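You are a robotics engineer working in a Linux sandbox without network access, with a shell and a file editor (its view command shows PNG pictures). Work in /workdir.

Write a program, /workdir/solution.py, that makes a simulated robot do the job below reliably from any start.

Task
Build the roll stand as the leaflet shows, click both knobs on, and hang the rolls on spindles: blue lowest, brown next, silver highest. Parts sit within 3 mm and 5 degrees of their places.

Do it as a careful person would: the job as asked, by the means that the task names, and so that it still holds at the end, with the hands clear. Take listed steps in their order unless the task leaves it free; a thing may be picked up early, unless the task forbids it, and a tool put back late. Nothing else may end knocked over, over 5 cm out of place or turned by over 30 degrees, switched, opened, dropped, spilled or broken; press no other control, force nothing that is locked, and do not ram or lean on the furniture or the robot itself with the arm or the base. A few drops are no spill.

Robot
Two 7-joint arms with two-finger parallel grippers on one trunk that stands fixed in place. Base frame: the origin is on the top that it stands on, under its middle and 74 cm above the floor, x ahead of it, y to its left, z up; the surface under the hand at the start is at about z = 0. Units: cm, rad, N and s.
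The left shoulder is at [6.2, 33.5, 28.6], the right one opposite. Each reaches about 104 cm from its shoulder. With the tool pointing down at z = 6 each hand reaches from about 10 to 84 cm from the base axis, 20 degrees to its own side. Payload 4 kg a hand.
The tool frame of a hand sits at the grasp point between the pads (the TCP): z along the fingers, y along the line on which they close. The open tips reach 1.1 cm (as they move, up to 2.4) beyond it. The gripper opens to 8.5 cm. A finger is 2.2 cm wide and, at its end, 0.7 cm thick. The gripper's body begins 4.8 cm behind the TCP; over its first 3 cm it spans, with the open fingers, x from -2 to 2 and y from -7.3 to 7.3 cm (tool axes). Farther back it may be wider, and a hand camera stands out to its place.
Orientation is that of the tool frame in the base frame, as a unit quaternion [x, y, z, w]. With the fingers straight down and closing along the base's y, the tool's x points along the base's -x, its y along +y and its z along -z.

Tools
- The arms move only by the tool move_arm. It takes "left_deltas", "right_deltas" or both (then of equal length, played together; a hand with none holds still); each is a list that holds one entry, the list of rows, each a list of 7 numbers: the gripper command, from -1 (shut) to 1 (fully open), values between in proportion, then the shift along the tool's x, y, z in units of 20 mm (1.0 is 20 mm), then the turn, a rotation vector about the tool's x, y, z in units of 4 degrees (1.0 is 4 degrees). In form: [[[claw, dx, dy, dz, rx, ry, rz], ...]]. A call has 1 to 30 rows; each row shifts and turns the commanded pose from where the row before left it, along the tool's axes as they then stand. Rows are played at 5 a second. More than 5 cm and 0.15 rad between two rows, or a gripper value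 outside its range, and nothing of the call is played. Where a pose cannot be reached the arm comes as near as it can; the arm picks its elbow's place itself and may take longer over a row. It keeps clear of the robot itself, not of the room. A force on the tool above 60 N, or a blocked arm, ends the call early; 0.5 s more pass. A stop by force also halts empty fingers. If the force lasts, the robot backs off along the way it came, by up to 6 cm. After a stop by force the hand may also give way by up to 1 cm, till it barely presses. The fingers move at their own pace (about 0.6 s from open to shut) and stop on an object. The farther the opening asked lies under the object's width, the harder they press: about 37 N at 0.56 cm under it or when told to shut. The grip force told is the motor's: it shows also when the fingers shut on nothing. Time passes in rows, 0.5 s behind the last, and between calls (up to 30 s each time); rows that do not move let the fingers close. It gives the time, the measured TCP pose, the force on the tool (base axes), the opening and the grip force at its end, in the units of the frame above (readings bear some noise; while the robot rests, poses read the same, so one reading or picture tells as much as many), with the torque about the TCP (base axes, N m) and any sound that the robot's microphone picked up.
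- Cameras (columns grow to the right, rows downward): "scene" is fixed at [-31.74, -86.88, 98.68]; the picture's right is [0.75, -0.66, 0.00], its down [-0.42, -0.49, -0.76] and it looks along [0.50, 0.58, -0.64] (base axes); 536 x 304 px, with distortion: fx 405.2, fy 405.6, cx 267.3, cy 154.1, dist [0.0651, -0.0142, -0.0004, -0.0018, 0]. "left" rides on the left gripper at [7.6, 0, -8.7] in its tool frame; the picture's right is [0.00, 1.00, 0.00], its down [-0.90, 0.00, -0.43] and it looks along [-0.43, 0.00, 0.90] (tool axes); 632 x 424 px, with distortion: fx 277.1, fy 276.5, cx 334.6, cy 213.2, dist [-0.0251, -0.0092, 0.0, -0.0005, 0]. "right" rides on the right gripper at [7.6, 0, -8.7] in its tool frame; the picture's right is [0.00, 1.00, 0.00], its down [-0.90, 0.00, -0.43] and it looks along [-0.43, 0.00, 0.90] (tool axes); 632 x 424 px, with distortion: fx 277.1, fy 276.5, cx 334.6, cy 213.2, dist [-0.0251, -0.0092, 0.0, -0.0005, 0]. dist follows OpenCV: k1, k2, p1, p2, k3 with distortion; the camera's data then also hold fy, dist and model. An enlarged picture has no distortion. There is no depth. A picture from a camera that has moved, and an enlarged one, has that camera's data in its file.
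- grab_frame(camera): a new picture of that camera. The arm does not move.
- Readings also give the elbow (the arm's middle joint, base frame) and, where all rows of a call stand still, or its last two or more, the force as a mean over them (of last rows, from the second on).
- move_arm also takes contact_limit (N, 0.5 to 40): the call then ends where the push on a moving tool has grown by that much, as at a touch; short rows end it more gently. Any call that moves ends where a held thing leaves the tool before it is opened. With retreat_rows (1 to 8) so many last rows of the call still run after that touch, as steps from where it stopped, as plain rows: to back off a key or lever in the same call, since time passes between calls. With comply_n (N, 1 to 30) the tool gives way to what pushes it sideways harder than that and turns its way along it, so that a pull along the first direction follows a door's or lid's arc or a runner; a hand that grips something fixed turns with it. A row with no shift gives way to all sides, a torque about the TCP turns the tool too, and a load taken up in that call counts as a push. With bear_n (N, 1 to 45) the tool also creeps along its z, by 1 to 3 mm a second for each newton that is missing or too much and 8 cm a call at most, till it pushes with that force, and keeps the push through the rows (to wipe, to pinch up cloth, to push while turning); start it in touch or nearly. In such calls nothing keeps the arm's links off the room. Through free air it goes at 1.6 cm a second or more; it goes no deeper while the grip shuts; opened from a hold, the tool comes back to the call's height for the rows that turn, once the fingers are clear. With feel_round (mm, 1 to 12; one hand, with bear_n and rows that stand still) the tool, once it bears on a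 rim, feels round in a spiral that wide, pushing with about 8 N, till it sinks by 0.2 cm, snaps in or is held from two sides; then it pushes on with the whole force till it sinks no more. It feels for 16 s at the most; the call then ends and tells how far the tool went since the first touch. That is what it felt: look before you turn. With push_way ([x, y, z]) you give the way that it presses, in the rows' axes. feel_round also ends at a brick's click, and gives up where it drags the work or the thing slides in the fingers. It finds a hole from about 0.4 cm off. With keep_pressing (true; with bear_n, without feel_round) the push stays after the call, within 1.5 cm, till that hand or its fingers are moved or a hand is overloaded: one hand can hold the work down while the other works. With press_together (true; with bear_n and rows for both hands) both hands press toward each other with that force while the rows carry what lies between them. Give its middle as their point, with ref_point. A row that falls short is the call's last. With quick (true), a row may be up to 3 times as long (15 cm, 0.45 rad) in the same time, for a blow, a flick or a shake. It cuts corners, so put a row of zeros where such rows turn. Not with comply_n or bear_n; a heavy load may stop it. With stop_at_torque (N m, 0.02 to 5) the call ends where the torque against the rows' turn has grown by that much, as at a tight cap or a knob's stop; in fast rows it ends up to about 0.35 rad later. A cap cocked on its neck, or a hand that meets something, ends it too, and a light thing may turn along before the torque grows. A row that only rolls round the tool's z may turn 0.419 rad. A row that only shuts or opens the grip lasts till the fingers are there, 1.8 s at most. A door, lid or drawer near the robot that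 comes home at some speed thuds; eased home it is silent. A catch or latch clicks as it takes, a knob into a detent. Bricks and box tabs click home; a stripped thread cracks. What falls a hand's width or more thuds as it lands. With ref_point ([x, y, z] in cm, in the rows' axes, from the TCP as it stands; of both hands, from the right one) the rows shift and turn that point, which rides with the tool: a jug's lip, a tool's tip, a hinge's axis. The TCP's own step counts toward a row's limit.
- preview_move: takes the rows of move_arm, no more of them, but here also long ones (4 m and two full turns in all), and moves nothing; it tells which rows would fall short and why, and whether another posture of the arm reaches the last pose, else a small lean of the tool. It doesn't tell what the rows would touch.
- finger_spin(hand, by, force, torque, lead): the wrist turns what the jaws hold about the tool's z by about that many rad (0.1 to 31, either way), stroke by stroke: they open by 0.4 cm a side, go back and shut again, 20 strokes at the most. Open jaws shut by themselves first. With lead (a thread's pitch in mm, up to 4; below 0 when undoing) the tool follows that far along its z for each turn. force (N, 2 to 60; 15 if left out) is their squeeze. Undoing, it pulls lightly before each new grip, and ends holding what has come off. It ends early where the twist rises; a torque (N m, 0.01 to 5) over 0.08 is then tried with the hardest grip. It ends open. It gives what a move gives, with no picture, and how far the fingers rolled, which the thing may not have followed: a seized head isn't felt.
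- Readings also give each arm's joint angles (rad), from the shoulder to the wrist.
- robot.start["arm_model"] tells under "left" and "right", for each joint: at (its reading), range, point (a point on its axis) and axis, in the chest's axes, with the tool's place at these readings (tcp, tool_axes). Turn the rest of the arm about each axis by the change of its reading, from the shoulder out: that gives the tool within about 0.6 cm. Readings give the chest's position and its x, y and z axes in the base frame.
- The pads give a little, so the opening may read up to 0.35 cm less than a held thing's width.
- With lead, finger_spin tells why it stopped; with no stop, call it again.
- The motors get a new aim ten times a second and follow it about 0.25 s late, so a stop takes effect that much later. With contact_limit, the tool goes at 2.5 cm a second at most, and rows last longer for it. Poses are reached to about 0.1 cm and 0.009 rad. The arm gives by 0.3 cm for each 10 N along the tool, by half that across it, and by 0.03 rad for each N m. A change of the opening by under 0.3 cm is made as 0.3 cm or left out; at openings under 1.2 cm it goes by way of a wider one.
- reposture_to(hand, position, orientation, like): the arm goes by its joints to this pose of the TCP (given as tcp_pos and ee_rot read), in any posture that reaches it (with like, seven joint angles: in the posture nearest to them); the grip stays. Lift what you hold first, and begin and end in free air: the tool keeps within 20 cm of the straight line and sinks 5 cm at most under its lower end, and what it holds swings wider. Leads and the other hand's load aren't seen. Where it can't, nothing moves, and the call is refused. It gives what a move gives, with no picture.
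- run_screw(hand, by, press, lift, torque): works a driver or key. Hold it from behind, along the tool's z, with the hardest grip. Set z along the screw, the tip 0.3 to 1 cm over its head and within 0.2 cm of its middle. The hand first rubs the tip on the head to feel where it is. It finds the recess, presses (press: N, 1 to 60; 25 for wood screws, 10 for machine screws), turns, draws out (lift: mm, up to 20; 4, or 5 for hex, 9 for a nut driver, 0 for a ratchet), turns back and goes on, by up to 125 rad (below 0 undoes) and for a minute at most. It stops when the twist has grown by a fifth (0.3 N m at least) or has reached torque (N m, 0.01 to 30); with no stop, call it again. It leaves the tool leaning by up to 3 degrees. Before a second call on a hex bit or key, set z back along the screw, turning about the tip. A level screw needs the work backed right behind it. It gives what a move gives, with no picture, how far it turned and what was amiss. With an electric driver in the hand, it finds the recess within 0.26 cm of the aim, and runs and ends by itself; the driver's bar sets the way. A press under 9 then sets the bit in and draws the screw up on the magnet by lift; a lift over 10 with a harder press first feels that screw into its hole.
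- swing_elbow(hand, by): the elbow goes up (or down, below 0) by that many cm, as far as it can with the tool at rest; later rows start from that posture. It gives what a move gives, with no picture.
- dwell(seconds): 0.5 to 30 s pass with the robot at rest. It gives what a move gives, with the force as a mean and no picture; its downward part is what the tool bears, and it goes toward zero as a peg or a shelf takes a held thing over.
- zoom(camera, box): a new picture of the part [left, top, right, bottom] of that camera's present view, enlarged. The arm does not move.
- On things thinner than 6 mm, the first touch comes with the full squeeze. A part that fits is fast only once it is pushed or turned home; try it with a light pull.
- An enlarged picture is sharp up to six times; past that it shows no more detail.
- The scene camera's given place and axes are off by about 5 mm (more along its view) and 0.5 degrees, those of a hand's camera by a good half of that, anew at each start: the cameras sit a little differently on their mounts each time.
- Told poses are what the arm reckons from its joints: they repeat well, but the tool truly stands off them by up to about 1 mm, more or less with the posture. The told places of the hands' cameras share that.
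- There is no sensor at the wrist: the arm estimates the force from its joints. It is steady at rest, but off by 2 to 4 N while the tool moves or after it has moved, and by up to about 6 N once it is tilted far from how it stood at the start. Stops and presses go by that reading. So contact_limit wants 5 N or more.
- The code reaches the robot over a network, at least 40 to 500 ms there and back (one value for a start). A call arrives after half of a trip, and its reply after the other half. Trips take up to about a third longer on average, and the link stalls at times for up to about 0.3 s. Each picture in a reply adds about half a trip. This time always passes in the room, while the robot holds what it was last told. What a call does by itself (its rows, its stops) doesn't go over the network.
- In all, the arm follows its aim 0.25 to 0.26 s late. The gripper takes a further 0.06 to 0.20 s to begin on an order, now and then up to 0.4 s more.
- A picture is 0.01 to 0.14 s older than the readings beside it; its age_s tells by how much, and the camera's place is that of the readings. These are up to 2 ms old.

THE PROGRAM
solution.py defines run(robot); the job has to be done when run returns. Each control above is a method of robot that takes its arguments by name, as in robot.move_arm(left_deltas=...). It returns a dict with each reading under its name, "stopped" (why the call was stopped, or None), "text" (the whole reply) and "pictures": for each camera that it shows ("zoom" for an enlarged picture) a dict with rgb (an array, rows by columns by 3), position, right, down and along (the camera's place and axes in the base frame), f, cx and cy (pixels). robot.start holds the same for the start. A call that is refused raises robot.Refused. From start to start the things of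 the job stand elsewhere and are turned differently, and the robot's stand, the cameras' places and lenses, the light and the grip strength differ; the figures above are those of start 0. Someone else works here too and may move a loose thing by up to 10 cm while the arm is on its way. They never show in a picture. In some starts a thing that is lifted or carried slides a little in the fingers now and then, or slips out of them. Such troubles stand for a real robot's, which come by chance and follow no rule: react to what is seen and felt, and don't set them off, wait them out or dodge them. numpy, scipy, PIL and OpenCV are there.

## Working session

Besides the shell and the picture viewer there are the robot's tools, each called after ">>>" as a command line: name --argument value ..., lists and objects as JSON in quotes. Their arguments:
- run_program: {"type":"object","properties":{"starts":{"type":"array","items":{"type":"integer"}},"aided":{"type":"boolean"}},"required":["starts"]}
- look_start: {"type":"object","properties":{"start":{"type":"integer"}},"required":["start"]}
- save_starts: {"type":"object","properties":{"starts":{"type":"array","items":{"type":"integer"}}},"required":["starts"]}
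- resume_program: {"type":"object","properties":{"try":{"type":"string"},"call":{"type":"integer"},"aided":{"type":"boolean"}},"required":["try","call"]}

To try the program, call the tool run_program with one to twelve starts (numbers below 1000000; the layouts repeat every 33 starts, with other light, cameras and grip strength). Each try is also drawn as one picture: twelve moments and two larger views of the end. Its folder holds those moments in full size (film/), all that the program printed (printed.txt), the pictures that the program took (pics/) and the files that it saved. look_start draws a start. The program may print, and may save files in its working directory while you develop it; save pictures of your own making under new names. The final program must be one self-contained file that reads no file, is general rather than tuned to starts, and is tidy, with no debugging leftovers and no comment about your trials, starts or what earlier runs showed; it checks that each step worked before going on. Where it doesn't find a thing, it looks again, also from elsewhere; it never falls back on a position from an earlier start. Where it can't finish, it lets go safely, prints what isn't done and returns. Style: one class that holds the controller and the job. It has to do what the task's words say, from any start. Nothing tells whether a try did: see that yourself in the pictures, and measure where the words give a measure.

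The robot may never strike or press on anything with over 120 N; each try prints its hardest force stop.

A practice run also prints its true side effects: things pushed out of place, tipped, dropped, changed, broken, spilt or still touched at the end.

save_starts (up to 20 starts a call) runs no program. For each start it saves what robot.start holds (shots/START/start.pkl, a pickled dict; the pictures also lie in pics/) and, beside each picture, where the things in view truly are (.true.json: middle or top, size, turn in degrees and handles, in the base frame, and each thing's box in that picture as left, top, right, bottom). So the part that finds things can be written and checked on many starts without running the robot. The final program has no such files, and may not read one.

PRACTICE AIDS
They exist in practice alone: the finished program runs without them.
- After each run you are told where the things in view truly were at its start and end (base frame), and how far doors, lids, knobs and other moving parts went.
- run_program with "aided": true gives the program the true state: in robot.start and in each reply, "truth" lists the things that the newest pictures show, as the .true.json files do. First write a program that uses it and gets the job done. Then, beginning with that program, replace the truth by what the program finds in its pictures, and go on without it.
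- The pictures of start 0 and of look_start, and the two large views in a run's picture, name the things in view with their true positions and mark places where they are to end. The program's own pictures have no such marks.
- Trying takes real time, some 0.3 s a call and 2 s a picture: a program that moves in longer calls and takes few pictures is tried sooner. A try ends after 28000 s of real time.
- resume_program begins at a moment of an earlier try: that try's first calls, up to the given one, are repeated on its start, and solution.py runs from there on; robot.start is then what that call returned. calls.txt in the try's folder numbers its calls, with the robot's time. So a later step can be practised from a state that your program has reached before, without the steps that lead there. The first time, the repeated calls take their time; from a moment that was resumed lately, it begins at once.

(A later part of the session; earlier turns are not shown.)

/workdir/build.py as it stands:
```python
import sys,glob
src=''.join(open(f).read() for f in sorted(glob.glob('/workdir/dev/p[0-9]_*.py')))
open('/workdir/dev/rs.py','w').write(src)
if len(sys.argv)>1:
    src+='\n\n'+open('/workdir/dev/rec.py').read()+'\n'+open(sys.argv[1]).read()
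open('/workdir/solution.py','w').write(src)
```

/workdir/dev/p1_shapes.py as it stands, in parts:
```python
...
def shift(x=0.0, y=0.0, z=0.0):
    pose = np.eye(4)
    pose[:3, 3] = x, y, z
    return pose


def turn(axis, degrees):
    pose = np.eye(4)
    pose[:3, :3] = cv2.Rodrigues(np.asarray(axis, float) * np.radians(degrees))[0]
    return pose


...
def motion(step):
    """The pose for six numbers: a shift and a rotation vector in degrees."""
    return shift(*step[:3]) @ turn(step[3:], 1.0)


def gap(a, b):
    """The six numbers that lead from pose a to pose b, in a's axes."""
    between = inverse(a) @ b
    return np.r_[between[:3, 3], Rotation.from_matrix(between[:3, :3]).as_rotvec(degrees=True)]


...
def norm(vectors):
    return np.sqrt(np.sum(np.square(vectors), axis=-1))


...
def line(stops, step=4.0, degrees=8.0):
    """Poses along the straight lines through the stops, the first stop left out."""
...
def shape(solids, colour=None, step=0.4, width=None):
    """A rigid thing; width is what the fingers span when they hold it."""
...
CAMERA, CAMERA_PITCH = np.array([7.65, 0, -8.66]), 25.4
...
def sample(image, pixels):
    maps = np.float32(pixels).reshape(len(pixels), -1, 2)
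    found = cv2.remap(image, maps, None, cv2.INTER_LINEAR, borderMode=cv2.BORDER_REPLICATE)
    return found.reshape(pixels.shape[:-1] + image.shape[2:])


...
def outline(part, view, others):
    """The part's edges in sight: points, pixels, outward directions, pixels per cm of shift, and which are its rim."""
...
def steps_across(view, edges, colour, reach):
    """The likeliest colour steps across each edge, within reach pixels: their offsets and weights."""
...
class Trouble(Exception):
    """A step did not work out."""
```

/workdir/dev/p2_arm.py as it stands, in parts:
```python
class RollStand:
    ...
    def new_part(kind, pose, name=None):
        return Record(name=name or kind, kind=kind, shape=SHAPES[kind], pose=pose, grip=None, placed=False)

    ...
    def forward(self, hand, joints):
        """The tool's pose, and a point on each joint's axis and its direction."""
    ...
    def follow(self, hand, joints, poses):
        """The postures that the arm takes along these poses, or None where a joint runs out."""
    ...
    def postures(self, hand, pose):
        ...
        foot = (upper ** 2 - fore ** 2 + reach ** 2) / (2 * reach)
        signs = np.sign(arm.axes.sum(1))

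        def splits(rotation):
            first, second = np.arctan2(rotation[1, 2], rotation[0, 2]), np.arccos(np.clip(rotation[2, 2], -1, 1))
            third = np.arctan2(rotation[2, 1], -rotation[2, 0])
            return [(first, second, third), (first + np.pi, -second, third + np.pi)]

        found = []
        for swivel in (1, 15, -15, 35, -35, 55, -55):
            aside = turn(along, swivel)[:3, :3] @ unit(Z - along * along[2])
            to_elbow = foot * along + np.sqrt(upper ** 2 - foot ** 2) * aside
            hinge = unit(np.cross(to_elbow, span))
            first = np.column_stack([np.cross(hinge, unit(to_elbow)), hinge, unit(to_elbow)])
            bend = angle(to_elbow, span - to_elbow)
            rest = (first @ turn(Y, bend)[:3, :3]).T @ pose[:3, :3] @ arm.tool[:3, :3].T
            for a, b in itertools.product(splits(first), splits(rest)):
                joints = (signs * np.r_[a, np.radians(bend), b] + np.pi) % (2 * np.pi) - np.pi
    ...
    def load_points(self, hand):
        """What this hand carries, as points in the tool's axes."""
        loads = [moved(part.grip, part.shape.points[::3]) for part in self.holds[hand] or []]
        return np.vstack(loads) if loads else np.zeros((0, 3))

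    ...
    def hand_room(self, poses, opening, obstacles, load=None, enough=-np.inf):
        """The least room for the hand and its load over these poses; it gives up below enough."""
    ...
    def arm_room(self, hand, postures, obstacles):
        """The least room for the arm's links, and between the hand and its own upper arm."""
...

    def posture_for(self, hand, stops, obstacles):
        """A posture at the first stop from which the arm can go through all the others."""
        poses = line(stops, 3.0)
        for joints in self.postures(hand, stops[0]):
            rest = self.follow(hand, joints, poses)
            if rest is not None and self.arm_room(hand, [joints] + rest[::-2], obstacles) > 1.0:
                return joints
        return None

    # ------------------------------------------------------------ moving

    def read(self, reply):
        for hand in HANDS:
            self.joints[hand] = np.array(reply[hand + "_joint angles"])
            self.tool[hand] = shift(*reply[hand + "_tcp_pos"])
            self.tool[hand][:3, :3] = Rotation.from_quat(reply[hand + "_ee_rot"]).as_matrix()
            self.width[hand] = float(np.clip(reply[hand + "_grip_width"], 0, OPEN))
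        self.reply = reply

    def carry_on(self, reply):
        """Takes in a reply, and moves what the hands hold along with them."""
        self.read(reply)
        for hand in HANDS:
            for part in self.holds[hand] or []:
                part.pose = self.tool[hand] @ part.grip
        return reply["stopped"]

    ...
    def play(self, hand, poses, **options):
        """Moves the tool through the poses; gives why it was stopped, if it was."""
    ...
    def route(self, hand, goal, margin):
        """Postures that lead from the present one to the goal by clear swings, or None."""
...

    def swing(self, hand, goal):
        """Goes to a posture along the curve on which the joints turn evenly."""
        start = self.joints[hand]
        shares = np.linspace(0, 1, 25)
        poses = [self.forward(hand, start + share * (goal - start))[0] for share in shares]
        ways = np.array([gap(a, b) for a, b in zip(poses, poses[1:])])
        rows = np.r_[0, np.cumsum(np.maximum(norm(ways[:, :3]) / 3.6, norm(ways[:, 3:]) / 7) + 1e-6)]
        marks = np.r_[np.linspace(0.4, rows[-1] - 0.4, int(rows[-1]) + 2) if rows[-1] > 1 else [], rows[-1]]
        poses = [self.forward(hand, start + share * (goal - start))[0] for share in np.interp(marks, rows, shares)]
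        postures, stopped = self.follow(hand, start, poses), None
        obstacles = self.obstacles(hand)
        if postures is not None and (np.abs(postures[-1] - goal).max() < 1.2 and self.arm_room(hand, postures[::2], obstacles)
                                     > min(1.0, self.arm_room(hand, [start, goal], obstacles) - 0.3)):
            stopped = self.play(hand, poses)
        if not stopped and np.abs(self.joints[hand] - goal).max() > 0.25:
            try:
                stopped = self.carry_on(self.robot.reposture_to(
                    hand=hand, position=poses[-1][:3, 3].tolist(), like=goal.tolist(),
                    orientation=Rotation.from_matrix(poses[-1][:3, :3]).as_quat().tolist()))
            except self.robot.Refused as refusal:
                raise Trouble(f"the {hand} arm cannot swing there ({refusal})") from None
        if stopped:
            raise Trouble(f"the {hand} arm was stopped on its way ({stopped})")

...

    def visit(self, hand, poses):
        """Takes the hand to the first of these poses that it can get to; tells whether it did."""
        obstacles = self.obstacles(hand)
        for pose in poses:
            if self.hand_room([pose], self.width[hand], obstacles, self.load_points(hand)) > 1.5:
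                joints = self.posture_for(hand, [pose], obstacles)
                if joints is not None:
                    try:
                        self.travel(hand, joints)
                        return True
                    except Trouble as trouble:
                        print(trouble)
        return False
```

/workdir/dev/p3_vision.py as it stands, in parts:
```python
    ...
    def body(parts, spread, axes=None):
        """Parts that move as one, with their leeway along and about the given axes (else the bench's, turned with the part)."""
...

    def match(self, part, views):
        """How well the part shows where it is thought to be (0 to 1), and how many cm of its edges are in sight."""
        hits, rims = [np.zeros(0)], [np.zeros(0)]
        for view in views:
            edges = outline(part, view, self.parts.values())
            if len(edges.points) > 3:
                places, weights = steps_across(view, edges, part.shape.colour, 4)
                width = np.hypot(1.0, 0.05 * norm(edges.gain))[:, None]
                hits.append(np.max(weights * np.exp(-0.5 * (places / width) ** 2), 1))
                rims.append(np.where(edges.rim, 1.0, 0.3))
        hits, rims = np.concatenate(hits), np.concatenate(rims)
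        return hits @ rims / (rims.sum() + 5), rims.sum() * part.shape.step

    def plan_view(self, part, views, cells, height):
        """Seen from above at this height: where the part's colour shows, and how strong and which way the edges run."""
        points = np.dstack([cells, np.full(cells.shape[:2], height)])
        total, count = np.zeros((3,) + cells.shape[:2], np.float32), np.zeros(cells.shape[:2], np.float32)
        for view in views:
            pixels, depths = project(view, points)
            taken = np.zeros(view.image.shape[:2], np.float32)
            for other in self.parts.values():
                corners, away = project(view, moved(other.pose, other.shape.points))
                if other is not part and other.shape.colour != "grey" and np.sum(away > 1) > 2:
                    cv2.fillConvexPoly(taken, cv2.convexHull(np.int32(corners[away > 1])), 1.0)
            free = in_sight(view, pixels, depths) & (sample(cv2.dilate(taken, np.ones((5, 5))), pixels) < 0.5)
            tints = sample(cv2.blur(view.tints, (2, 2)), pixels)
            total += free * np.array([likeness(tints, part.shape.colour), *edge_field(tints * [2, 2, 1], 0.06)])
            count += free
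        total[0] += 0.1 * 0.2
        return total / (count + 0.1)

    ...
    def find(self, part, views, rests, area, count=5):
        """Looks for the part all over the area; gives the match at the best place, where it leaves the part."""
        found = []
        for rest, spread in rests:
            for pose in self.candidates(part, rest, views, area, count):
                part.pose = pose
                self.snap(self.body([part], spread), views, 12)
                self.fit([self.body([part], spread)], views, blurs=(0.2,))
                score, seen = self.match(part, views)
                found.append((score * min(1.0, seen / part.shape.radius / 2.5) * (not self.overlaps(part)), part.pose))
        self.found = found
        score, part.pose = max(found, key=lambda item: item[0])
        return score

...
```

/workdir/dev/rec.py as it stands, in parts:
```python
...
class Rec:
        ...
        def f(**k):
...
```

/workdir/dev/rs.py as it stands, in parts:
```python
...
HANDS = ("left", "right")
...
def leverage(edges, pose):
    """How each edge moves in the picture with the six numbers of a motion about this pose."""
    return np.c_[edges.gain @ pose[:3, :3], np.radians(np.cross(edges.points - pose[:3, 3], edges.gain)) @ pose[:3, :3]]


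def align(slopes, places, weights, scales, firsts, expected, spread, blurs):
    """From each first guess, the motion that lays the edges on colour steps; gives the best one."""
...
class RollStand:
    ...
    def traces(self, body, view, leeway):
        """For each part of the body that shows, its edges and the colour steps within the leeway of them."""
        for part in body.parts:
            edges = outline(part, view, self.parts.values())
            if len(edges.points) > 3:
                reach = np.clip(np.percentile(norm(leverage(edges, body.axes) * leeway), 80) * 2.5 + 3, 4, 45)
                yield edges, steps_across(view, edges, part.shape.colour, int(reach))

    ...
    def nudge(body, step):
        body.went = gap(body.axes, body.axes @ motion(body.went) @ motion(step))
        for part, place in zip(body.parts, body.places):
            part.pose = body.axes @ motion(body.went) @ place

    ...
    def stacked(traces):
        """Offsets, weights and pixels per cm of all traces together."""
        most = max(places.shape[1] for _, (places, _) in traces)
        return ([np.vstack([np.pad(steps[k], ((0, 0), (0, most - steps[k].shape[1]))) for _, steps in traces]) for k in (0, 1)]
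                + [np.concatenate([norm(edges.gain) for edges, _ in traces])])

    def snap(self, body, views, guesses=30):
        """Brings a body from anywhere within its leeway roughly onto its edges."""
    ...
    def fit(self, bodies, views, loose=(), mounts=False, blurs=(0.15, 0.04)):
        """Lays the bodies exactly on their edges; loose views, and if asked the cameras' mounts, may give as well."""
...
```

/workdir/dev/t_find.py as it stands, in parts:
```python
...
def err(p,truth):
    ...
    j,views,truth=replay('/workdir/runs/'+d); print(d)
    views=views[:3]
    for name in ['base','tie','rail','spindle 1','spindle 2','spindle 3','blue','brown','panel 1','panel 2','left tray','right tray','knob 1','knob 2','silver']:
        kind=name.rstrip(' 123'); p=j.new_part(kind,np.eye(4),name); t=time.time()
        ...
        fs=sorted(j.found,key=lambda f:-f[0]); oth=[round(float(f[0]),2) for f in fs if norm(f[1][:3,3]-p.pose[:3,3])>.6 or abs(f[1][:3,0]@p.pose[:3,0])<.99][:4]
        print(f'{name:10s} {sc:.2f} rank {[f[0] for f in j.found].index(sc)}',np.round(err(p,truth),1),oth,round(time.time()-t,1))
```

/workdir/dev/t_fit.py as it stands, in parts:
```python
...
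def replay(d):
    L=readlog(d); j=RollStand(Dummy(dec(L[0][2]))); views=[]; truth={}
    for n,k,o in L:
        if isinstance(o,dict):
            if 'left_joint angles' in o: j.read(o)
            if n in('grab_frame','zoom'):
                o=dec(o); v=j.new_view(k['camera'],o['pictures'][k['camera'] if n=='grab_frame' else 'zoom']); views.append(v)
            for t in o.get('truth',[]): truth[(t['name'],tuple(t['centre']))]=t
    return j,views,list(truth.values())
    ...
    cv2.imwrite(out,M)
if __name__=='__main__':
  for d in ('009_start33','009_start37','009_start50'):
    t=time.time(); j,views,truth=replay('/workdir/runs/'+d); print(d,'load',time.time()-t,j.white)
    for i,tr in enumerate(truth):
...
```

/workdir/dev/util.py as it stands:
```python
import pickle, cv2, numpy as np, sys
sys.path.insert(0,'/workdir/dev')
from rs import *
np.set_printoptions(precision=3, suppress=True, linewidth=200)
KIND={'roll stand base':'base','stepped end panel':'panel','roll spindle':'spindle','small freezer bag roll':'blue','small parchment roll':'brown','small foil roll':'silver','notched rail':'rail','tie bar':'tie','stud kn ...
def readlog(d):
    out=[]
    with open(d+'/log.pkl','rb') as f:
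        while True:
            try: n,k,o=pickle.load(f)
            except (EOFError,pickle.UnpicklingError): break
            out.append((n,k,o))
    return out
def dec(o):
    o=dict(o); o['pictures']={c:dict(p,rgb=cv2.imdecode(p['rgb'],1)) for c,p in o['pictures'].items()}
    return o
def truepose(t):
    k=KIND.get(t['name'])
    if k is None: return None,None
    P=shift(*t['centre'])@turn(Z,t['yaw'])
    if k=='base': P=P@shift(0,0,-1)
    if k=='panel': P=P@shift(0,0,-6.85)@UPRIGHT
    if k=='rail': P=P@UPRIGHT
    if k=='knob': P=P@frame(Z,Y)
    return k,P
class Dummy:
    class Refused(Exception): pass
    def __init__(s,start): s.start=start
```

>>> run_program --starts '[45,60,48,47]' --aided true

```text
start 45: the program ran to its end; ended at 113 s after 35 calls; force stops 0; side effects: none; picture: runs/010_start45/film.png
truly, at the start (base frame, cm): roll stand base middle [29.3, 11.2, 1.0], turned 98.0 degrees; stepped end panel middle [40.0, 52.0, 8.9], turned -71.0 degrees; stepped end panel middle [44.5, 53.5, 8.9], turned -71.0 degrees; roll spindle middle [28.7, -22.0, 2.6], turned -90.0 degrees; small freezer bag roll middle [28.2, 48.0, 3.8], turned -71.0 degrees; roll spindle middle [33.5, -22.0, 2.6], turned -90.0 degrees; small parchment roll middle [35.1, 50.3, 3.9], turned -71.0 degrees; roll spindle middle [38.3, -22.0, 2.6], turned -90.0 degrees; small foil roll middle [6.7, 47.6, 1.8], turned -72.0 degrees; notched rail middle [48.8, -22.0, 2.5], turned -90.0 degrees; tie bar middle [43.6, -22.0, 2.3], turned -90.0 degrees; stud knob middle [5.4, -19.8, 1.1], turned -63.0 degrees; roll stand leaflet middle [62.9, 12.4, 13.3], turned -89.0 degrees; grey draining board middle [36.0, -22.0, 1.2], turned -90.0 degrees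; press post middle [48.0, -33.5, -14.8], turned -90.0 degrees; press post middle [48.0, -25.5, -14.8], turned -90.0 degrees
truly, at the end (base frame, cm): roll stand base middle [29.3, 11.2, 1.0], turned 98.0 degrees; stepped end panel middle [40.0, 52.0, 8.9], turned -71.0 degrees; stepped end panel middle [44.5, 53.5, 8.9], turned -71.0 degrees; roll spindle middle [28.7, -22.0, 2.6], turned -90.0 degrees; small freezer bag roll middle [28.2, 48.0, 3.8], turned -71.0 degrees; roll spindle middle [33.5, -22.0, 2.6], turned -90.0 degrees; small parchment roll middle [35.1, 50.3, 3.9], turned -71.0 degrees; roll spindle middle [38.3, -22.0, 2.6], turned -90.0 degrees; small foil roll middle [6.7, 47.6, 1.8], turned -72.0 degrees; notched rail middle [48.8, -22.0, 2.5], turned -90.0 degrees; tie bar middle [43.6, -22.0, 2.3], turned -90.0 degrees; stud knob middle [10.7, -9.4, 1.1], turned -162.0 degrees; stud knob middle [5.4, -19.8, 1.1], turned -63.0 degrees
left True [28. 30. 41.] [-0.7  0.2 -1.1  1.5  0.1  2.   3. ] 2.9
right True [ 28. -32.  41.] [-0.1  0.1 -0.   1.5 -0.1  2.   2.9] 15.7
right True [ 33. -22.  35.] [-0.1 -0.1 -0.   1.9 -0.5  1.3  1.6] 20.6
right True [28. 11. 25.] [ 1.4  0.4  0.2  1.7  0.3  1.  -1.2] 25.3
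right True [28. 13. 25.] [ 1.   0.5 -0.   1.4 -0.2  1.2  1.3] 32.9
right True [ 20. -50.  35.] [ 0.1  0.2  1.1  1.7 -0.   1.8 -2.9] 50.3
left True [35. 42. 37.] [-0.1 -0.1 -0.2  1.8  0.4  1.4 -1.6] 63.3
left True [28. 11. 25.] [-0.7 -0.2 -1.5  2.1  0.1  0.9 -1.1] 71.2
left True [28. 13. 25.] [ 0.   0.3 -0.9  1.9  0.2  1.3  3. ] 83.5
left True [22. 45. 37.] [-0.2 -0.1 -0.1  1.9  0.3  1.7 -2.3] 96.5
left True [25. 11. 37.] [ 0.7  0.2  0.   1.5 -0.2  1.8  2.8] 112.3
124 122

start 60: the program ran to its end; ended at 94 s after 32 calls; force stops 0; side effects: none; picture: runs/010_start60/film.png
truly, at the start (base frame, cm): roll stand base middle [32.8, -7.6, 1.0], turned -2.0 degrees; stepped end panel middle [44.5, 25.0, 8.9], turned -90.0 degrees; stepped end panel middle [49.2, 25.0, 8.9], turned -90.0 degrees; roll spindle middle [28.5, -43.2, 2.6], turned -91.0 degrees; small freezer bag roll middle [32.0, 25.0, 3.8], turned -90.0 degrees; roll spindle middle [33.3, -43.3, 2.6], turned -91.0 degrees; small parchment roll middle [39.3, 25.0, 3.9], turned -90.0 degrees; roll spindle middle [38.1, -43.3, 2.6], turned -91.0 degrees; small foil roll middle [12.7, 9.3, 1.7], turned 83.0 degrees; notched rail middle [48.6, -43.4, 2.5], turned -91.0 degrees; tie bar middle [43.4, -43.4, 2.3], turned -91.0 degrees; stud knob middle [15.0, -32.3, 1.1], turned 69.0 degrees; stud knob middle [16.7, -39.6, 1.1], turned 42.0 degrees; roll stand leaflet middle [62.5, -8.5, 13.3], turned -90.0 degrees; grey draining board middle [35.8, -43.3, 1.2], turned -91.0 degrees
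truly, at the end (base frame, cm): roll stand base middle [32.8, -7.6, 1.0], turned -2.0 degrees; stepped end panel middle [44.5, 25.0, 8.9], turned -90.0 degrees; stepped end panel middle [49.2, 25.0, 8.9], turned -90.0 degrees; roll spindle middle [28.5, -43.2, 2.6], turned -91.0 degrees; small freezer bag roll middle [32.0, 25.0, 3.8], turned -90.0 degrees; roll spindle middle [33.3, -43.3, 2.6], turned -91.0 degrees; small parchment roll middle [39.3, 25.0, 3.9], turned -90.0 degrees; roll spindle middle [38.1, -43.3, 2.6], turned -91.0 degrees; small foil roll middle [12.7, 9.3, 1.7], turned 83.0 degrees; notched rail middle [48.6, -43.4, 2.5], turned -91.0 degrees; tie bar middle [43.4, -43.4, 2.3], turned -91.0 degrees; stud knob middle [15.0, -32.3, 1.1], turned 69.0 degrees; stud knob middle [16.7, -39.6, 1.1], turned 42.0 degrees; grey draining board middle [35.8, -43.3, 1.2], turned -91.0 degrees; grey draining board middle [36.0, 25.0, 1.8], turned -90.0 degrees
left True [28. 30. 41.] [-0.7  0.2 -1.1  1.5  0.1  2.   3. ] 6.9
right True [ 28. -32.  41.] [-0.2  0.1 -0.2  1.5 -0.1  2.   2.9] 22.2
right True [ 33. -41.  35.] [-0.8  0.1 -0.1  1.8 -0.4  1.6  2.1] 28.2
right True [31. -8. 25.] [ 0.5  0.  -0.5  2.1  0.4  0.8 -1.1] 32.7
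right True [31. -6. 25.] [ 0.6  0.2 -0.1  1.8 -0.2  1.1  1.7] 40.2
right True [ 20. -50.  35.] [-1.7  0.2 -1.   1.7  0.1  1.8  3. ] 47.0
left True [35. 23. 37.] [ 0.7  0.1  0.   1.6  0.4  1.6 -2.1] 59.3
left True [31. -8. 25.] [ 1.3  0.4  0.   1.6  0.4  1.1 -1.6] 64.2
left True [31. -6. 25.] [ 1.5  0.7  1.   1.4 -0.5  1.6 -2.8] 70.0
left True [22. 26. 37.] [-0.4  0.  -0.9  1.7  0.1  1.8 -2.9] 76.1
left True [25. 11. 37.] [ 0.7  0.2  0.   1.5 -0.2  1.8  2.8] 93.6
104 102

start 48: the program ran to its end; ended at 92 s after 37 calls; force stops 0; side effects: none; picture: runs/010_start48/film.png
truly, at the start (base frame, cm): roll stand base middle [38.2, 9.8, 1.0], turned -92.0 degrees; stepped end panel middle [40.0, 41.8, 8.9], turned -89.0 degrees; stepped end panel middle [44.7, 41.9, 8.9], turned -89.0 degrees; roll spindle middle [27.7, -26.0, 2.6], turned -91.0 degrees; small freezer bag roll middle [15.7, 54.9, 3.0], turned 16.0 degrees; roll spindle middle [32.5, -26.0, 2.6], turned -91.0 degrees; small parchment roll middle [34.8, 41.7, 3.9], turned -89.0 degrees; roll spindle middle [37.3, -26.1, 2.6], turned -91.0 degrees; small foil roll middle [19.5, 28.6, 3.0], turned 83.0 degrees; notched rail middle [47.8, -26.3, 2.5], turned -91.0 degrees; tie bar middle [42.6, -26.2, 2.3], turned -91.0 degrees; stud knob middle [20.6, -22.8, 2.1], turned -124.0 degrees; stud knob middle [14.1, -16.2, 1.1], turned -123.0 degrees; roll stand leaflet middle [61.5, 12.9, 13.3], turned -91.0 degrees; grey draining board middle [35.0, -26.1, 1.2], turned -91.0 degrees; grey draining board middle [31.5, 41.7, 1.8], turned -89.0 degrees
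truly, at the end (base frame, cm): roll stand base middle [38.2, 9.8, 1.0], turned -92.0 degrees; stepped end panel middle [40.0, 41.8, 8.9], turned -89.0 degrees; stepped end panel middle [44.7, 41.9, 8.9], turned -89.0 degrees; roll spindle middle [27.7, -26.0, 2.6], turned -91.0 degrees; small freezer bag roll middle [15.7, 54.9, 3.0], turned 16.0 degrees; roll spindle middle [32.5, -26.0, 2.6], turned -91.0 degrees; small parchment roll middle [34.8, 41.7, 3.9], turned -89.0 degrees; roll spindle middle [37.3, -26.1, 2.6], turned -91.0 degrees; small foil roll middle [19.5, 28.6, 3.0], turned 83.0 degrees; notched rail middle [47.8, -26.3, 2.5], turned -91.0 degrees; tie bar middle [42.6, -26.2, 2.3], turned -91.0 degrees; stud knob middle [20.6, -22.8, 2.1], turned -124.0 degrees; stud knob middle [14.1, -16.2, 1.1], turned -123.0 degrees; grey draining board middle [35.0, -26.1, 1.2], turned -91.0 degrees
left True [28. 30. 41.] [-0.7  0.2 -1.1  1.5  0.1  2.   3. ] 2.7
right True [ 28. -32.  41.] [-0.3  0.1 -0.2  1.5 -0.1  2.   2.9] 8.0
right True [ 33. -24.  35.] [-0.1 -0.1  0.1  1.9 -0.4  1.3  1.6] 14.2
right True [36.  9. 25.] [ 1.1  0.4 -0.   1.6  0.4  0.9 -1.1] 20.2
right True [36. 12. 25.] [ 0.9  0.6 -0.   1.3 -0.2  1.2  1.4] 29.0
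right True [ 20. -50.  35.] [ 0.1  0.2  1.1  1.7 -0.   1.8 -2.9] 45.5
left True [35. 40. 37.] [-0.  -0.1 -0.2  1.8  0.4  1.4 -1.7] 58.1
left True [36.  9. 25.] [ 1.   0.1  0.1  2.   0.4  0.9 -1.3] 64.2
left True [36. 12. 25.] [ 0.7  0.3  0.1  1.7  0.   1.3 -2.9] 71.0
left True [22. 43. 37.] [-0.1 -0.1 -0.   1.9  0.3  1.7 -2.3] 76.6
left True [25. 11. 37.] [ 0.7  0.2 -0.   1.5 -0.2  1.8  2.8] 91.3
101 100

start 47: the program ran to its end; ended at 71 s after 26 calls; force stops 0; side effects: none; picture: runs/010_start47/film.png
truly, at the start (base frame, cm): roll stand base middle [36.6, 19.7, 1.0], turned -6.0 degrees; stepped end panel middle [41.4, 53.2, 8.9], turned -99.0 degrees; stepped end panel middle [46.0, 52.4, 8.9], turned -99.0 degrees; roll spindle middle [28.7, -12.0, 2.6], turned -90.0 degrees; small freezer bag roll middle [29.0, 55.1, 3.8], turned -99.0 degrees; roll spindle middle [33.5, -12.0, 2.6], turned -90.0 degrees; small parchment roll middle [36.2, 54.0, 3.9], turned -99.0 degrees; roll spindle middle [38.3, -12.0, 2.6], turned -90.0 degrees; small foil roll middle [12.4, 54.3, 2.3], turned -63.0 degrees; notched rail middle [48.8, -12.0, 2.5], turned -90.0 degrees; tie bar middle [43.6, -12.0, 2.3], turned -90.0 degrees; stud knob middle [18.9, -17.9, 1.0], turned -85.0 degrees; stud knob middle [23.4, -11.3, 2.1], turned -111.0 degrees; grey draining board middle [36.0, -12.0, 1.2], turned -90.0 degrees; grey draining board middle [33.0, 54.5, 1.8], turned -99.0 degrees
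truly, at the end (base frame, cm): roll stand base middle [36.6, 19.7, 1.0], turned -6.0 degrees; stepped end panel middle [41.4, 53.2, 8.9], turned -99.0 degrees; stepped end panel middle [46.0, 52.4, 8.9], turned -99.0 degrees; roll spindle middle [28.7, -12.0, 2.6], turned -90.0 degrees; small freezer bag roll middle [29.0, 55.1, 3.8], turned -99.0 degrees; roll spindle middle [33.5, -12.0, 2.6], turned -90.0 degrees; small parchment roll middle [36.2, 54.0, 3.9], turned -99.0 degrees; roll spindle middle [38.3, -12.0, 2.6], turned -90.0 degrees; small foil roll middle [12.4, 54.3, 2.3], turned -63.0 degrees; notched rail middle [48.8, -12.0, 2.5], turned -90.0 degrees; tie bar middle [43.6, -12.0, 2.3], turned -90.0 degrees; stud knob middle [18.9, -17.9, 1.0], turned -85.0 degrees; stud knob middle [23.4, -11.3, 2.1], turned -111.0 degrees; grey draining board middle [36.0, -12.0, 1.2], turned -90.0 degrees
left True [28. 30. 41.] [ 1.1  0.1  1.1  1.6 -0.   2.  -2.9] 6.0
right True [ 28. -32.  41.] [-0.1  0.1  0.   1.5 -0.1  2.   2.9] 9.4
right True [ 33. -13.  35.] [ 0.3 -0.1  0.1  1.9 -0.4  1.2  1.3] 15.7
right True [36. 18. 24.] [ 0.9  0.5 -0.1  1.4 -0.1  0.9  0.4] 19.2
right False [36. 18. 24.] [ 0.9  0.5 -0.1  1.4 -0.1  0.9  0.4] 19.2
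right True [ 20. -50.  35.] [ 0.1  0.2  1.1  1.7 -0.   1.8 -2.9] 33.3
left True [35. 51. 37.] [-0.3 -0.1 -0.1  1.8  0.4  1.3 -1.3] 39.0
left True [35. 19. 25.] [ 0.4 -0.  -0.3  2.2  0.4  0.8 -1.1] 44.4
left True [35. 22. 24.] [ 0.4  0.2 -0.1  1.9  0.1  1.2 -2.8] 49.6
left True [22. 53. 37.] [-0.6 -0.1 -0.1  1.8  0.4  1.6 -2. ] 55.6
left True [25. 11. 37.] [ 0.7  0.2 -0.   1.5 -0.1  1.8  2.8] 70.6
77 75
```

```bash
cd /workdir/dev && python3 - <<'EOF'
s=open('p2_arm.py').read()
a=s.index("    def swing(self, hand, goal):"); b=s.index("    def visit(self, hand, poses):")
s=s[:a]+'''    def curve(self, hand, a, b):
        """Tool poses, a row apart, along which the joints turn evenly from posture a to posture b."""
        shares = np.linspace(0, 1, 25)
        poses = [self.forward(hand, a + share * (b - a))[0] for share in shares]
        ways = np.array([gap(*pair) for pair in zip(poses, poses[1:])])
        rows = np.r_[0, np.cumsum(np.maximum(norm(ways[:, :3]) / 3.6, norm(ways[:, 3:]) / 7) + 1e-6)]
        marks = np.r_[np.linspace(0.4, rows[-1] - 0.4, int(rows[-1]) + 2) if rows[-1] > 1 else [], rows[-1]]
        return [self.forward(hand, a + share * (b - a))[0] for share in np.interp(marks, rows, shares)]

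    def reposture(self, hand, joints):
        if np.abs(self.joints[hand] - joints).max() < 0.1:
            return
        pose = self.forward(hand, joints)[0]
        try:
            stopped = self.carry_on(self.robot.reposture_to(hand=hand, position=pose[:3, 3].tolist(), like=joints.tolist(),
                                                            orientation=Rotation.from_matrix(pose[:3, :3]).as_quat().tolist()))
        except self.robot.Refused as refusal:
            raise Trouble(f"the {hand} arm cannot swing there ({refusal})") from None
        if stopped:
            raise Trouble(f"the {hand} arm was stopped on its way ({stopped})")

    def travel(self, hand, goal, stops=()):
        """Takes the arm to a posture, or one as good for going on through the stops, round whatever is in the way."""
        nodes = self.route(hand, goal, 3.0) or self.route(hand, goal, 1.2)
        if nodes is None:
            raise Trouble(f"no clear way for the {hand} arm")
        obstacles = self.obstacles(hand)
        for a, b in zip([self.joints[hand]] + nodes, nodes):
            poses = self.curve(hand, a, b)
            postures = self.follow(hand, self.joints[hand], poses)
            if postures is None or self.arm_room(hand, postures[::2], obstacles) < min(1.0, self.arm_room(hand, [a, b], obstacles) - 0.3):
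                self.reposture(hand, a)
                self.reposture(hand, b)
            elif stopped := self.play(hand, poses):
                raise Trouble(f"the {hand} arm was stopped on its way ({stopped})")
        elbows = [self.forward(hand, joints)[1][3] for joints in (self.joints[hand], goal)]
        if norm(elbows[0] - elbows[1]) > 14 or not self.passable(hand, self.joints[hand], [self.tool[hand], *stops], obstacles):
            self.reposture(hand, goal)

'''+s[b:]
a=s.index("    def posture_for(self"); b=s.index("    # ------------------------------------------------------------ moving")
s=s[:a]+'''    def passable(self, hand, joints, stops, obstacles):
        """Whether the arm, in this posture at the first stop, can go on through all the others."""
        rest = self.follow(hand, joints, line(stops, 3.0))
        return rest is not None and self.arm_room(hand, [joints] + rest[::-2], obstacles) > 1.0

    def posture_for(self, hand, stops, obstacles):
        return next((joints for joints in self.postures(hand, stops[0]) if self.passable(hand, joints, stops, obstacles)), None)

'''+s[b:]
a=s.index("    def visit(self, hand, poses):")
s=s[:a]+'''    def visit(self, hand, poses):
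        """Takes the hand to one of these poses, an early one or one that is easy to get to; tells whether it did."""
        obstacles, choices = self.obstacles(hand), []
        for rank, pose in enumerate(poses):
            if len(choices) < 4 and self.hand_room([pose], self.width[hand], obstacles, self.load_points(hand)) > 1.5:
                joints = self.posture_for(hand, [pose], obstacles)
                if joints is not None:
                    choices.append((0.3 * rank + np.abs(joints - self.joints[hand]).max() + 3 * max(abs(joints[6]) - 2.5, 0), joints))
        for _, joints in sorted(choices, key=lambda choice: choice[0]):
            try:
                self.travel(hand, joints)
                return True
            except Trouble as trouble:
                print(trouble)
        return False
'''
open('p2_arm.py','w').write(s)

s=open('p3_vision.py').read()
a=s.index("    def match(self, part, views):"); b=s.index("    def plan_view(")
s=s[:a]+'''    def match(self, part, views, claims=None):
        """How well the part shows on all its sides where it is thought to be (0 to 1), and how many cm of edge are in sight."""
        hits, counts = np.zeros(8), np.zeros(8)
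        for k, view in enumerate(views):
            edges = outline(part, view, self.parts.values())
            if len(edges.points) > 3:
                places, weights = steps_across(view, edges, part.shape.colour, 4)
                width = np.hypot(1.0, 0.05 * norm(edges.gain))[:, None]
                hit = np.max(weights * np.exp(-0.5 * (places / width) ** 2), 1)
                if claims:
                    hit *= 1 - 0.7 * sample(claims[k], edges.pixels)
                outward = edges.gain @ self.body([part], 0).axes[:3, :3]
                sides = np.rint(np.arctan2(outward[:, 1], outward[:, 0]) * 4 / np.pi).astype(int) % 8
                hits += np.bincount(sides, hit * np.where(edges.rim, 1.0, 0.3), 8)
                counts += np.bincount(sides, np.where(edges.rim, 1.0, 0.3), 8)
        return (np.sum(np.sqrt(hits)) / (np.sum(np.sqrt(counts)) + 1)) ** 2, counts.sum() * part.shape.step

    def claimed(self, view, but):
        """A mask of the edges in the view that belong to known parts."""
        mask = np.zeros(view.image.shape[:2], np.float32)
        for part in self.parts.values():
            if part is not but:
                edges = outline(part, view, [other for other in self.parts.values() if other is not but])
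                along = edges.across[:, ::-1] * [1, -1] * norm(edges.gain)[:, None] * part.shape.step / 2
                cv2.polylines(mask, list(np.int32(np.rint(np.stack([edges.pixels - along, edges.pixels + along], 1)))), False, 1.0, 2)
        return mask

'''+s[b:]
s=s.replace('''        found = []
        for rest, spread in rests:''','''        found, claims = [], [self.claimed(view, part) for view in views]
        for rest, spread in rests:''')
s=s.replace("score, seen = self.match(part, views)\n                found","score, seen = self.match(part, views, claims)\n                found")
open('p3_vision.py','w').write(s)
s=open('t_find.py').read()
s=s.replace("    views=views[:3]\n","    views=views[:3] if d[:3]=='009' else [v for v in views if v.pose[2,3]>40][:5]\n    line_=[]\n")
s=s.replace('''        print(f'{name:10s} {sc:.2f} rank {[f[0] for f in j.found].index(sc)}',np.round(err(p,truth),1),oth,round(time.time()-t,1))''','''        e=err(p,truth); bad=e is None or norm(e[:3])>.8 or (e[3]%90>7 and e[3]%90<83)
        line_.append(f"{name[:3]}{name[-1]} {sc:.2f}/{oth[0] if oth else 0:.2f}#{[f[0] for f in j.found].index(sc)}"+(f' BAD{np.round(e,1) if e is not None else None}' if bad else ''))
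    print('  '+' '.join(line_))''')
open('t_find.py','w').write(s)
EOF
python3 ../build.py; python3 t_find.py 009_start33 009_start37 009_start50 010_start4{5,7,8} 010_start60
```

```text
009_start33
  base 0.52/0.24#1 tiee 0.64/0.35#0 rail 0.55/0.33#0 spi1 0.40/0.39#2 spi2 0.39/0.39#0 spi3 0.39/0.25#0 blue 0.48/0.32#0 bron 0.59/0.33#0 pan1 0.42/0.41#1 pan2 0.46/0.21#6 lefy 0.28/0.22#0 rigy 0.34/0.24#1 kno1 0.45/0.43#1 kno2 0.43/0.05#0 silr 0.40/0.27#9
009_start37
  base 0.54/0.28#0 tiee 0.69/0.39#0 rail 0.66/0.46#1 spi1 0.43/0.43#0 spi2 0.43/0.42#1 spi3 0.42/0.26#0 blue 0.63/0.29#3 bron 0.55/0.29#0 pan1 0.47/0.26#1 pan2 0.38/0.20#5 lefy 0.26/0.20#0 rigy 0.42/0.34#1 kno1 0.56/0.54#1 kno2 0.54/0.09#0 silr 0.37/0.21#0
009_start50
  base 0.59/0.28#3 tiee 0.57/0.31#0 rail 0.43/0.29#0 spi1 0.40/0.36#1 spi2 0.36/0.34#1 spi3 0.34/0.22#0 blue 0.60/0.54#0 bron 0.62/0.38#1 pan1 0.48/0.22#1 pan2 0.07/0.06#3 BAD[-15.1 -20.5   0.   90.4] lefy 0.28/0.25#0 rigy 0.33/0.22#1 kno1 0.48/0.48#0 kno2 0.48/0.12#0 silr 0.14/0.13#7 BAD[ 16.6 -11.6   0.2  65.5]
010_start45
  base 0.45/0.28#0 tiee 0.52/0.31#0 BAD[-0.2 -0.2  0.8  1.1] rail 0.54/0.38#0 spi1 0.35/0.34#2 spi2 0.34/0.33#1 BAD[-0.1 -0.3  0.8  0.1] spi3 0.33/0.23#0 BAD[-0.1 -0.3  0.8  0.1] blue 0.50/0.26#2 BAD[ 0.2 -0.7  1.1  2.5] bron 0.56/0.35#2 BAD[ 0.  -0.8  1.3  0.8] pan1 0.34/0.31#5 pan2 0.32/0.22#0 lefy 0.24/0.21#0 rigy 0.35/0.25#1 kno1 0.36/0.30#0 kno2 0.30/0.06#0 silr 0.12/0.00#1 BAD[-2.8 -0.6 -0.  17.8]
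010_start47
  base 0.26/0.00#3 BAD[ 1.3 -0.3 -0.   0.8] tiee 0.53/0.29#0 rail 0.47/0.30#0 spi1 0.33/0.30#2 spi2 0.30/0.30#1 spi3 0.30/0.20#0 blue 0.61/0.27#0 BAD[-0.1  0.2 -0.9  1.2] bron 0.64/0.28#3 BAD[-0.   0.2 -0.9  0.9] pan1 0.41/0.41#1 BAD[ 0.1  0.1 -0.9  0.2] pan2 0.41/0.17#0 lefy 0.20/0.12#1 rigy 0.39/0.27#1 kno1 0.39/0.34#0 kno2 0.34/0.08#0 silr 0.13/0.12#5 BAD[-14.4  -3.6   0.2  27.7]
010_start48
  base 0.31/0.00#0 tiee 0.48/0.32#0 BAD[-0.1  0.8 -1.6  0.5] rail 0.00/0.00#0 BAD[ 0.3  0.9 -1.9  1.3] spi1 0.31/0.31#0 BAD[-0.2  0.5 -1.7  0.6] spi2 0.31/0.30#0 BAD[-0.3  0.4 -1.7  0.8] spi3 0.30/0.20#0 BAD[-0.4  0.5 -1.6  0.6] blue 0.53/0.00#2 BAD[-0.6  0.4 -0.9  2.7] bron 0.62/0.32#0 pan1 0.40/0.39#1 pan2 0.38/0.16#9 lefy 0.24/0.22#0 rigy 0.13/0.12#1 kno1 0.25/0.23#0 kno2 0.23/0.08#0 BAD[-0.5  0.5 -1.3  0.7] silr 0.24/0.21#0
010_start60
  base 0.54/0.27#0 tiee 0.61/0.36#0 rail 0.52/0.38#0 spi1 0.41/0.41#2 spi2 0.41/0.41#1 spi3 0.41/0.27#0 blue 0.66/0.36#0 bron 0.63/0.31#2 pan1 0.51/0.18#0 pan2 0.48/0.13#5 lefy 0.40/0.29#3 rigy 0.37/0.28#1 kno1 0.49/0.48#0 kno2 0.48/0.05#0 silr 0.25/0.11#0
```

```bash
cd /workdir/dev && cat > t_cal.py <<'EOF'
from t_fit import *
for d in sys.argv[1:]:
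    j,views,truth=replay('/workdir/runs/'+d)
    L=readlog('/workdir/runs/'+d); prev=[(L[i-1][0],L[i-1][2],o) for i,(n,k,o) in enumerate(L) if n=='grab_frame']
    for i,tr in enumerate(truth):
        k,P=truepose(tr)
        if k and k not in('silver','knob'): j.parts[k+str(i)]=j.new_part(k,P)
    b=j.body(list(j.parts.values()),(.01,)*6)
    print(d)
    for v,(n,o,g) in zip(views,prev):
        bb=j.body(list(j.parts.values()),(.5,.5,.5,.7,.7,.7),axes=v.pose.copy()); j.snap(bb,[v]); j.fit([bb],[v]); w=-bb.went; j.nudge(bb,gap(motion(bb.went),np.eye(4)))
        T=shift(*o[v.hand+'_tcp_pos']); T[:3,:3]=Rotation.from_quat(o[v.hand+'_ee_rot']).as_matrix()
        print(v.hand[0],n[:4],w.round(2),'age',g['pictures'][v.hand].get('age_s'),gap(T@shift(*CAMERA)@turn(Y,-CAMERA_PITCH)@turn(Z,90),v.told).round(2))
EOF
python3 t_cal.py 010_start48 010_start45
```

```text
010_start48
l repo [ 0.37  0.44  0.15  0.4  -0.12  0.47] age 0.038 [ 0.04  0.17  0.03 -0.02  0.11 -0.11]
r repo [ 0.13  0.79 -0.67  0.43  0.15  0.42] age 0.046 [ 0.03  0.06 -0.   -0.14  0.06 -0.13]
r repo [ 0.9   0.   -0.62 -0.77 -0.71  0.36] age 0.021 [ 0.08 -0.02 -0.   -0.06 -0.02 -0.05]
r repo [ 0.29  0.37 -0.56 -0.14  0.11  0.34] age 0.016 [-0.07 -0.02  0.02 -0.03 -0.04 -0.15]
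r repo [ 0.08  0.37 -0.55 -0.23  0.24  0.33] age 0.037 [ 0.08 -0.01  0.   -0.13  0.07 -0.13]
r repo [ 0.16  0.06 -0.77 -0.4  -0.03  0.54] age 0.028 [ 0.06  0.01  0.01 -0.14  0.05 -0.15]
l repo [ 0.29  0.25  0.23  0.01 -0.06  0.39] age 0.03 [ 0.11 -0.01 -0.02  0.02 -0.07 -0.17]
l repo [ 0.35  0.32  0.12  0.05 -0.09  0.44] age 0.042 [-0.01 -0.13  0.01 -0.09 -0.02 -0.07]
l repo [ 0.14  0.15  0.12 -0.02  0.05  0.45] age 0.028 [ 0.11  0.12  0.05  0.02  0.06 -0.11]
l repo [ 0.65  0.95 -0.07  0.97 -0.66  0.23] age 0.029 [ 0.13  0.05  0.01 -0.18 -0.01 -0.11]
l repo [ 0.23  0.28  0.09  0.21 -0.03  0.33] age 0.035 [ 0.06  0.13  0.04 -0.09  0.13 -0.17]
010_start45
l repo [ 0.33 -0.19 -0.29  0.39 -0.08  0.12] age 0.045 [ 0.12  0.16  0.01 -0.11 -0.03  0.05]
r move [ 0.1   0.22  0.29  0.4   0.09 -0.15] age 0.031 [ 0.08  0.02 -0.03 -0.17 -0.06  0.02]
r move [ 0.77 -0.44  0.22 -0.58 -0.74 -0.15] age 0.028 [ 0.01 -0.06 -0.   -0.05  0.09  0.01]
r move [ 0.26 -0.07  0.29 -0.09 -0.03 -0.18] age 0.032 [-0.03 -0.03 -0.01 -0.06  0.03 -0.01]
r repo [ 0.25 -0.03  0.26  0.12 -0.12 -0.19] age 0.048 [ 0.08  0.02 -0.01 -0.1   0.03  0.08]
r repo [ 0.18 -0.1   0.07  0.08 -0.17 -0.08] age 0.04 [ 0.05  0.02  0.01 -0.16  0.06  0.14]
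l repo [ 0.15 -0.03 -0.29  0.39 -0.09 -0.  ] age 0.041 [ 0.08 -0.07  0.   -0.16  0.08  0.04]
l repo [ 0.14 -0.21 -0.33  0.01  0.04  0.11] age 0.018 [-0.05 -0.07  0.02 -0.01  0.12  0.06]
l repo [ 0.1  -0.27 -0.36  0.16 -0.03  0.1 ] age 0.028 [ 0.13  0.05  0.04 -0.12 -0.   -0.01]
l move [-0.16 -0.03 -0.32  0.49  0.33  0.06] age 0.037 [ 0.15 -0.01  0.05 -0.2  -0.08  0.15]
l repo [ 0.01 -0.33 -0.31  0.13  0.12  0.1 ] age 0.036 [ 0.12  0.1   0.03 -0.21 -0.01 -0.04]
```

```bash
cd /workdir/dev && cat > t_lens.py <<'EOF'
from t_fit import *
import rs
def bundle(j,views,lens,view_sd=(.06,.08),iters=(.5,.3,.2,.1,.05,.04)):
    bodies=[j.body([p],(.3,.3,.05,.1,.1,1.5)) for p in j.parts.values()]
    nb,nv=len(bodies),len(views); given=np.zeros((nv,6)); L={h:np.zeros(6) for h in HANDS}
    for v in views: v.f0,v.c0,v.d0=getattr(v,'f0',v.focal.copy()),getattr(v,'c0',v.centre.copy()),getattr(v,'d0',np.array(v.dist,float))
    spread=np.concatenate([b.spread for b in bodies]+[[view_sd[0]]*3+[view_sd[1]]*3]*nv+[[.4]*3+[.4]*3]*2+[np.array([.02,.01,3,3,.02,.01])*lens+1e-9]*2)
    for blur in iters:
        tr,sl,vi=[],[],[]
        for (b,body),(k,v) in itertools.product(enumerate(bodies),enumerate(views)):
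            for e,st in j.traces(body,v,np.r_[[blur]*3,0,0,0]):
                rows=np.zeros((len(e.points),len(spread)//6,6)); h=HANDS.index(v.hand)
                rows[:,b]=leverage(e,body.axes@motion(body.went)); rows[:,[nb+k,nb+nv+h]]=-leverage(e,v.pose)[:,None]
                d=e.pixels-v.centre; r2=np.sum((d/v.focal)**2,1); da=np.sum(d*e.across,1)
                rows[:,nb+nv+2+h]=np.c_[da,d[:,1]*e.across[:,1],e.across,da*r2,da*r2*r2]
                tr.append((e,st)); sl.append(rows.reshape(len(rows),-1))
        went=np.concatenate([b.went for b in bodies]+list(given)+[gap(np.eye(4),j.mount[h]) for h in HANDS]+[L[h] for h in HANDS])
        step=align(np.vstack(sl),*j.stacked(tr),np.zeros((1,len(spread))),-went,spread,blur*.7**np.arange(7)).reshape(-1,6)
        for b,s in zip(bodies,step): j.nudge(b,s)
        given+=step[nb:nb+nv]
        for i,h in enumerate(HANDS): j.mount[h]=j.mount[h]@motion(step[nb+nv+i]); L[h]+=step[nb+nv+2+i]
        for v,g in zip(views,given):
            l=L[v.hand]; v.pose=v.told@j.mount[v.hand]@motion(g); v.focal=v.f0*[1+l[0],1+l[0]+l[1]]; v.centre=v.c0+l[2:4]; v.dist=v.d0+[l[4],l[5],0,0,0]
    return given,L,bodies
if __name__=='__main__':
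  for d in sys.argv[1:]:
    for lens in (0,1):
        j,views,truth=replay('/workdir/runs/'+d)
        for i,tr in enumerate(truth):
            k,P=truepose(tr)
            if k and k not in('silver','knob','blue','brown'): j.parts[k+str(i)]=j.new_part(k,P)
        g,L,b=bundle(j,views,lens)
        print(d,lens,'view sd',g.std(0).round(3),'match',np.mean([j.match(p,views)[0] for p in j.parts.values()]).round(3),'base',b[0].went.round(2))
        for h in HANDS: print('   ',h,gap(np.eye(4),j.mount[h]).round(2),L[h].round(4) if lens else '',[(v.f0,v.c0,v.d0[:2]) for v in views if v.hand==h][0] if not lens else '')
EOF
python3 t_lens.py 010_start48 010_start45 010_start47 009_start33 | sed 's/array//g'
```

```text
010_start48 0 view sd [0.057 0.028 0.038 0.065 0.039 0.042] match 0.475 base [-0.07  0.04  0.04  0.1   0.01  0.45]
    left [0.26 0.16 0.   0.08 0.01 0.31]  (([277.1, 276.5]), ([334.6, 213.2]), ([-0.025, -0.009]))
    right [ 0.13  0.28 -0.72 -0.33  0.21  0.25]  (([277.1, 276.5]), ([334.6, 213.2]), ([-0.025, -0.009]))
010_start48 1 view sd [0.054 0.027 0.054 0.053 0.039 0.043] match 0.476 base [-0.07  0.03  0.    0.12  0.03  0.43]
    left [ 0.21  0.2  -0.25 -0.16 -0.01  0.34] [ 0.008  0.001 -0.429  1.398 -0.002  0.   ] 
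    right [ 0.2   0.34 -0.9  -0.5   0.22  0.27] [ 0.005  0.001  0.596  1.299 -0.001 -0.   ] 
010_start45 0 view sd [0.074 0.033 0.039 0.051 0.039 0.034] match 0.504 base [ 0.05 -0.05  0.02 -0.1  -0.    0.35]
    left [ 0.08 -0.29 -0.46  0.17  0.16  0.14]  (([277.1, 276.5]), ([334.6, 213.2]), ([-0.025, -0.009]))
    right [ 0.1  -0.04  0.1   0.    0.11 -0.17]  (([277.1, 276.5]), ([334.6, 213.2]), ([-0.025, -0.009]))
010_start45 1 view sd [0.058 0.03  0.055 0.06  0.036 0.037] match 0.505 base [ 0.05 -0.05 -0.   -0.09 -0.    0.34]
    left [-0.04 -0.44 -0.62  0.22  0.09  0.16] [ 0.005  0.001 -1.234 -1.298 -0.005  0.002] 
    right [ 0.4  -0.15 -0.06  0.04  0.16 -0.19] [ 0.005  0.     2.326 -1.028 -0.003  0.001] 
010_start47 0 view sd [0.075 0.025 0.05  0.053 0.05  0.033] match 0.478 base [-0.05  0.06  0.02 -0.03  0.05  0.38]
    left [ 0.01 -0.16 -0.58 -0.3   0.02 -0.34]  (([277.1, 276.5]), ([334.6, 213.2]), ([-0.025, -0.009]))
    right [ 0.01  0.04 -0.53  0.32  0.03  0.02]  (([277.1, 276.5]), ([334.6, 213.2]), ([-0.025, -0.009]))
010_start47 1 view sd [0.06  0.018 0.058 0.053 0.046 0.035] match 0.478 base [-0.04  0.04  0.01 -0.05  0.02  0.36]
    left [ 0.01 -0.07 -0.88 -0.53  0.02 -0.31] [ 0.009 -0.002 -0.113  1.612 -0.    -0.001] 
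    right [ 0.69 -0.22 -0.57  0.19  0.01  0.01] [ 0.002  0.001  4.2   -1.237 -0.002 -0.001] 
009_start33 0 view sd [0.043 0.035 0.046 0.027 0.048 0.026] match 0.485 base [-0.13 -0.04  0.02 -0.   -0.03  0.18]
    left [ 0.15  0.05 -0.35 -0.06 -0.2  -0.19]  (([277.1, 276.5]), ([334.6, 213.2]), ([-0.025, -0.009]))
    right [-0.02  0.32 -0.33 -0.07 -0.26  0.07]  (([277.1, 276.5]), ([334.6, 213.2]), ([-0.025, -0.009]))
009_start33 1 view sd [0.028 0.042 0.032 0.025 0.03  0.045] match 0.486 base [-0.13 -0.03  0.03  0.03 -0.01  0.15]
    left [ 0.    0.15 -0.25 -0.1  -0.26 -0.18] [-0.002 -0.001 -1.399  0.993  0.001 -0.001] 
    right [ 0.07  0.54 -0.28 -0.16 -0.25  0.11] [-0.002 -0.002  0.608  2.144  0.003 -0.001] 
```

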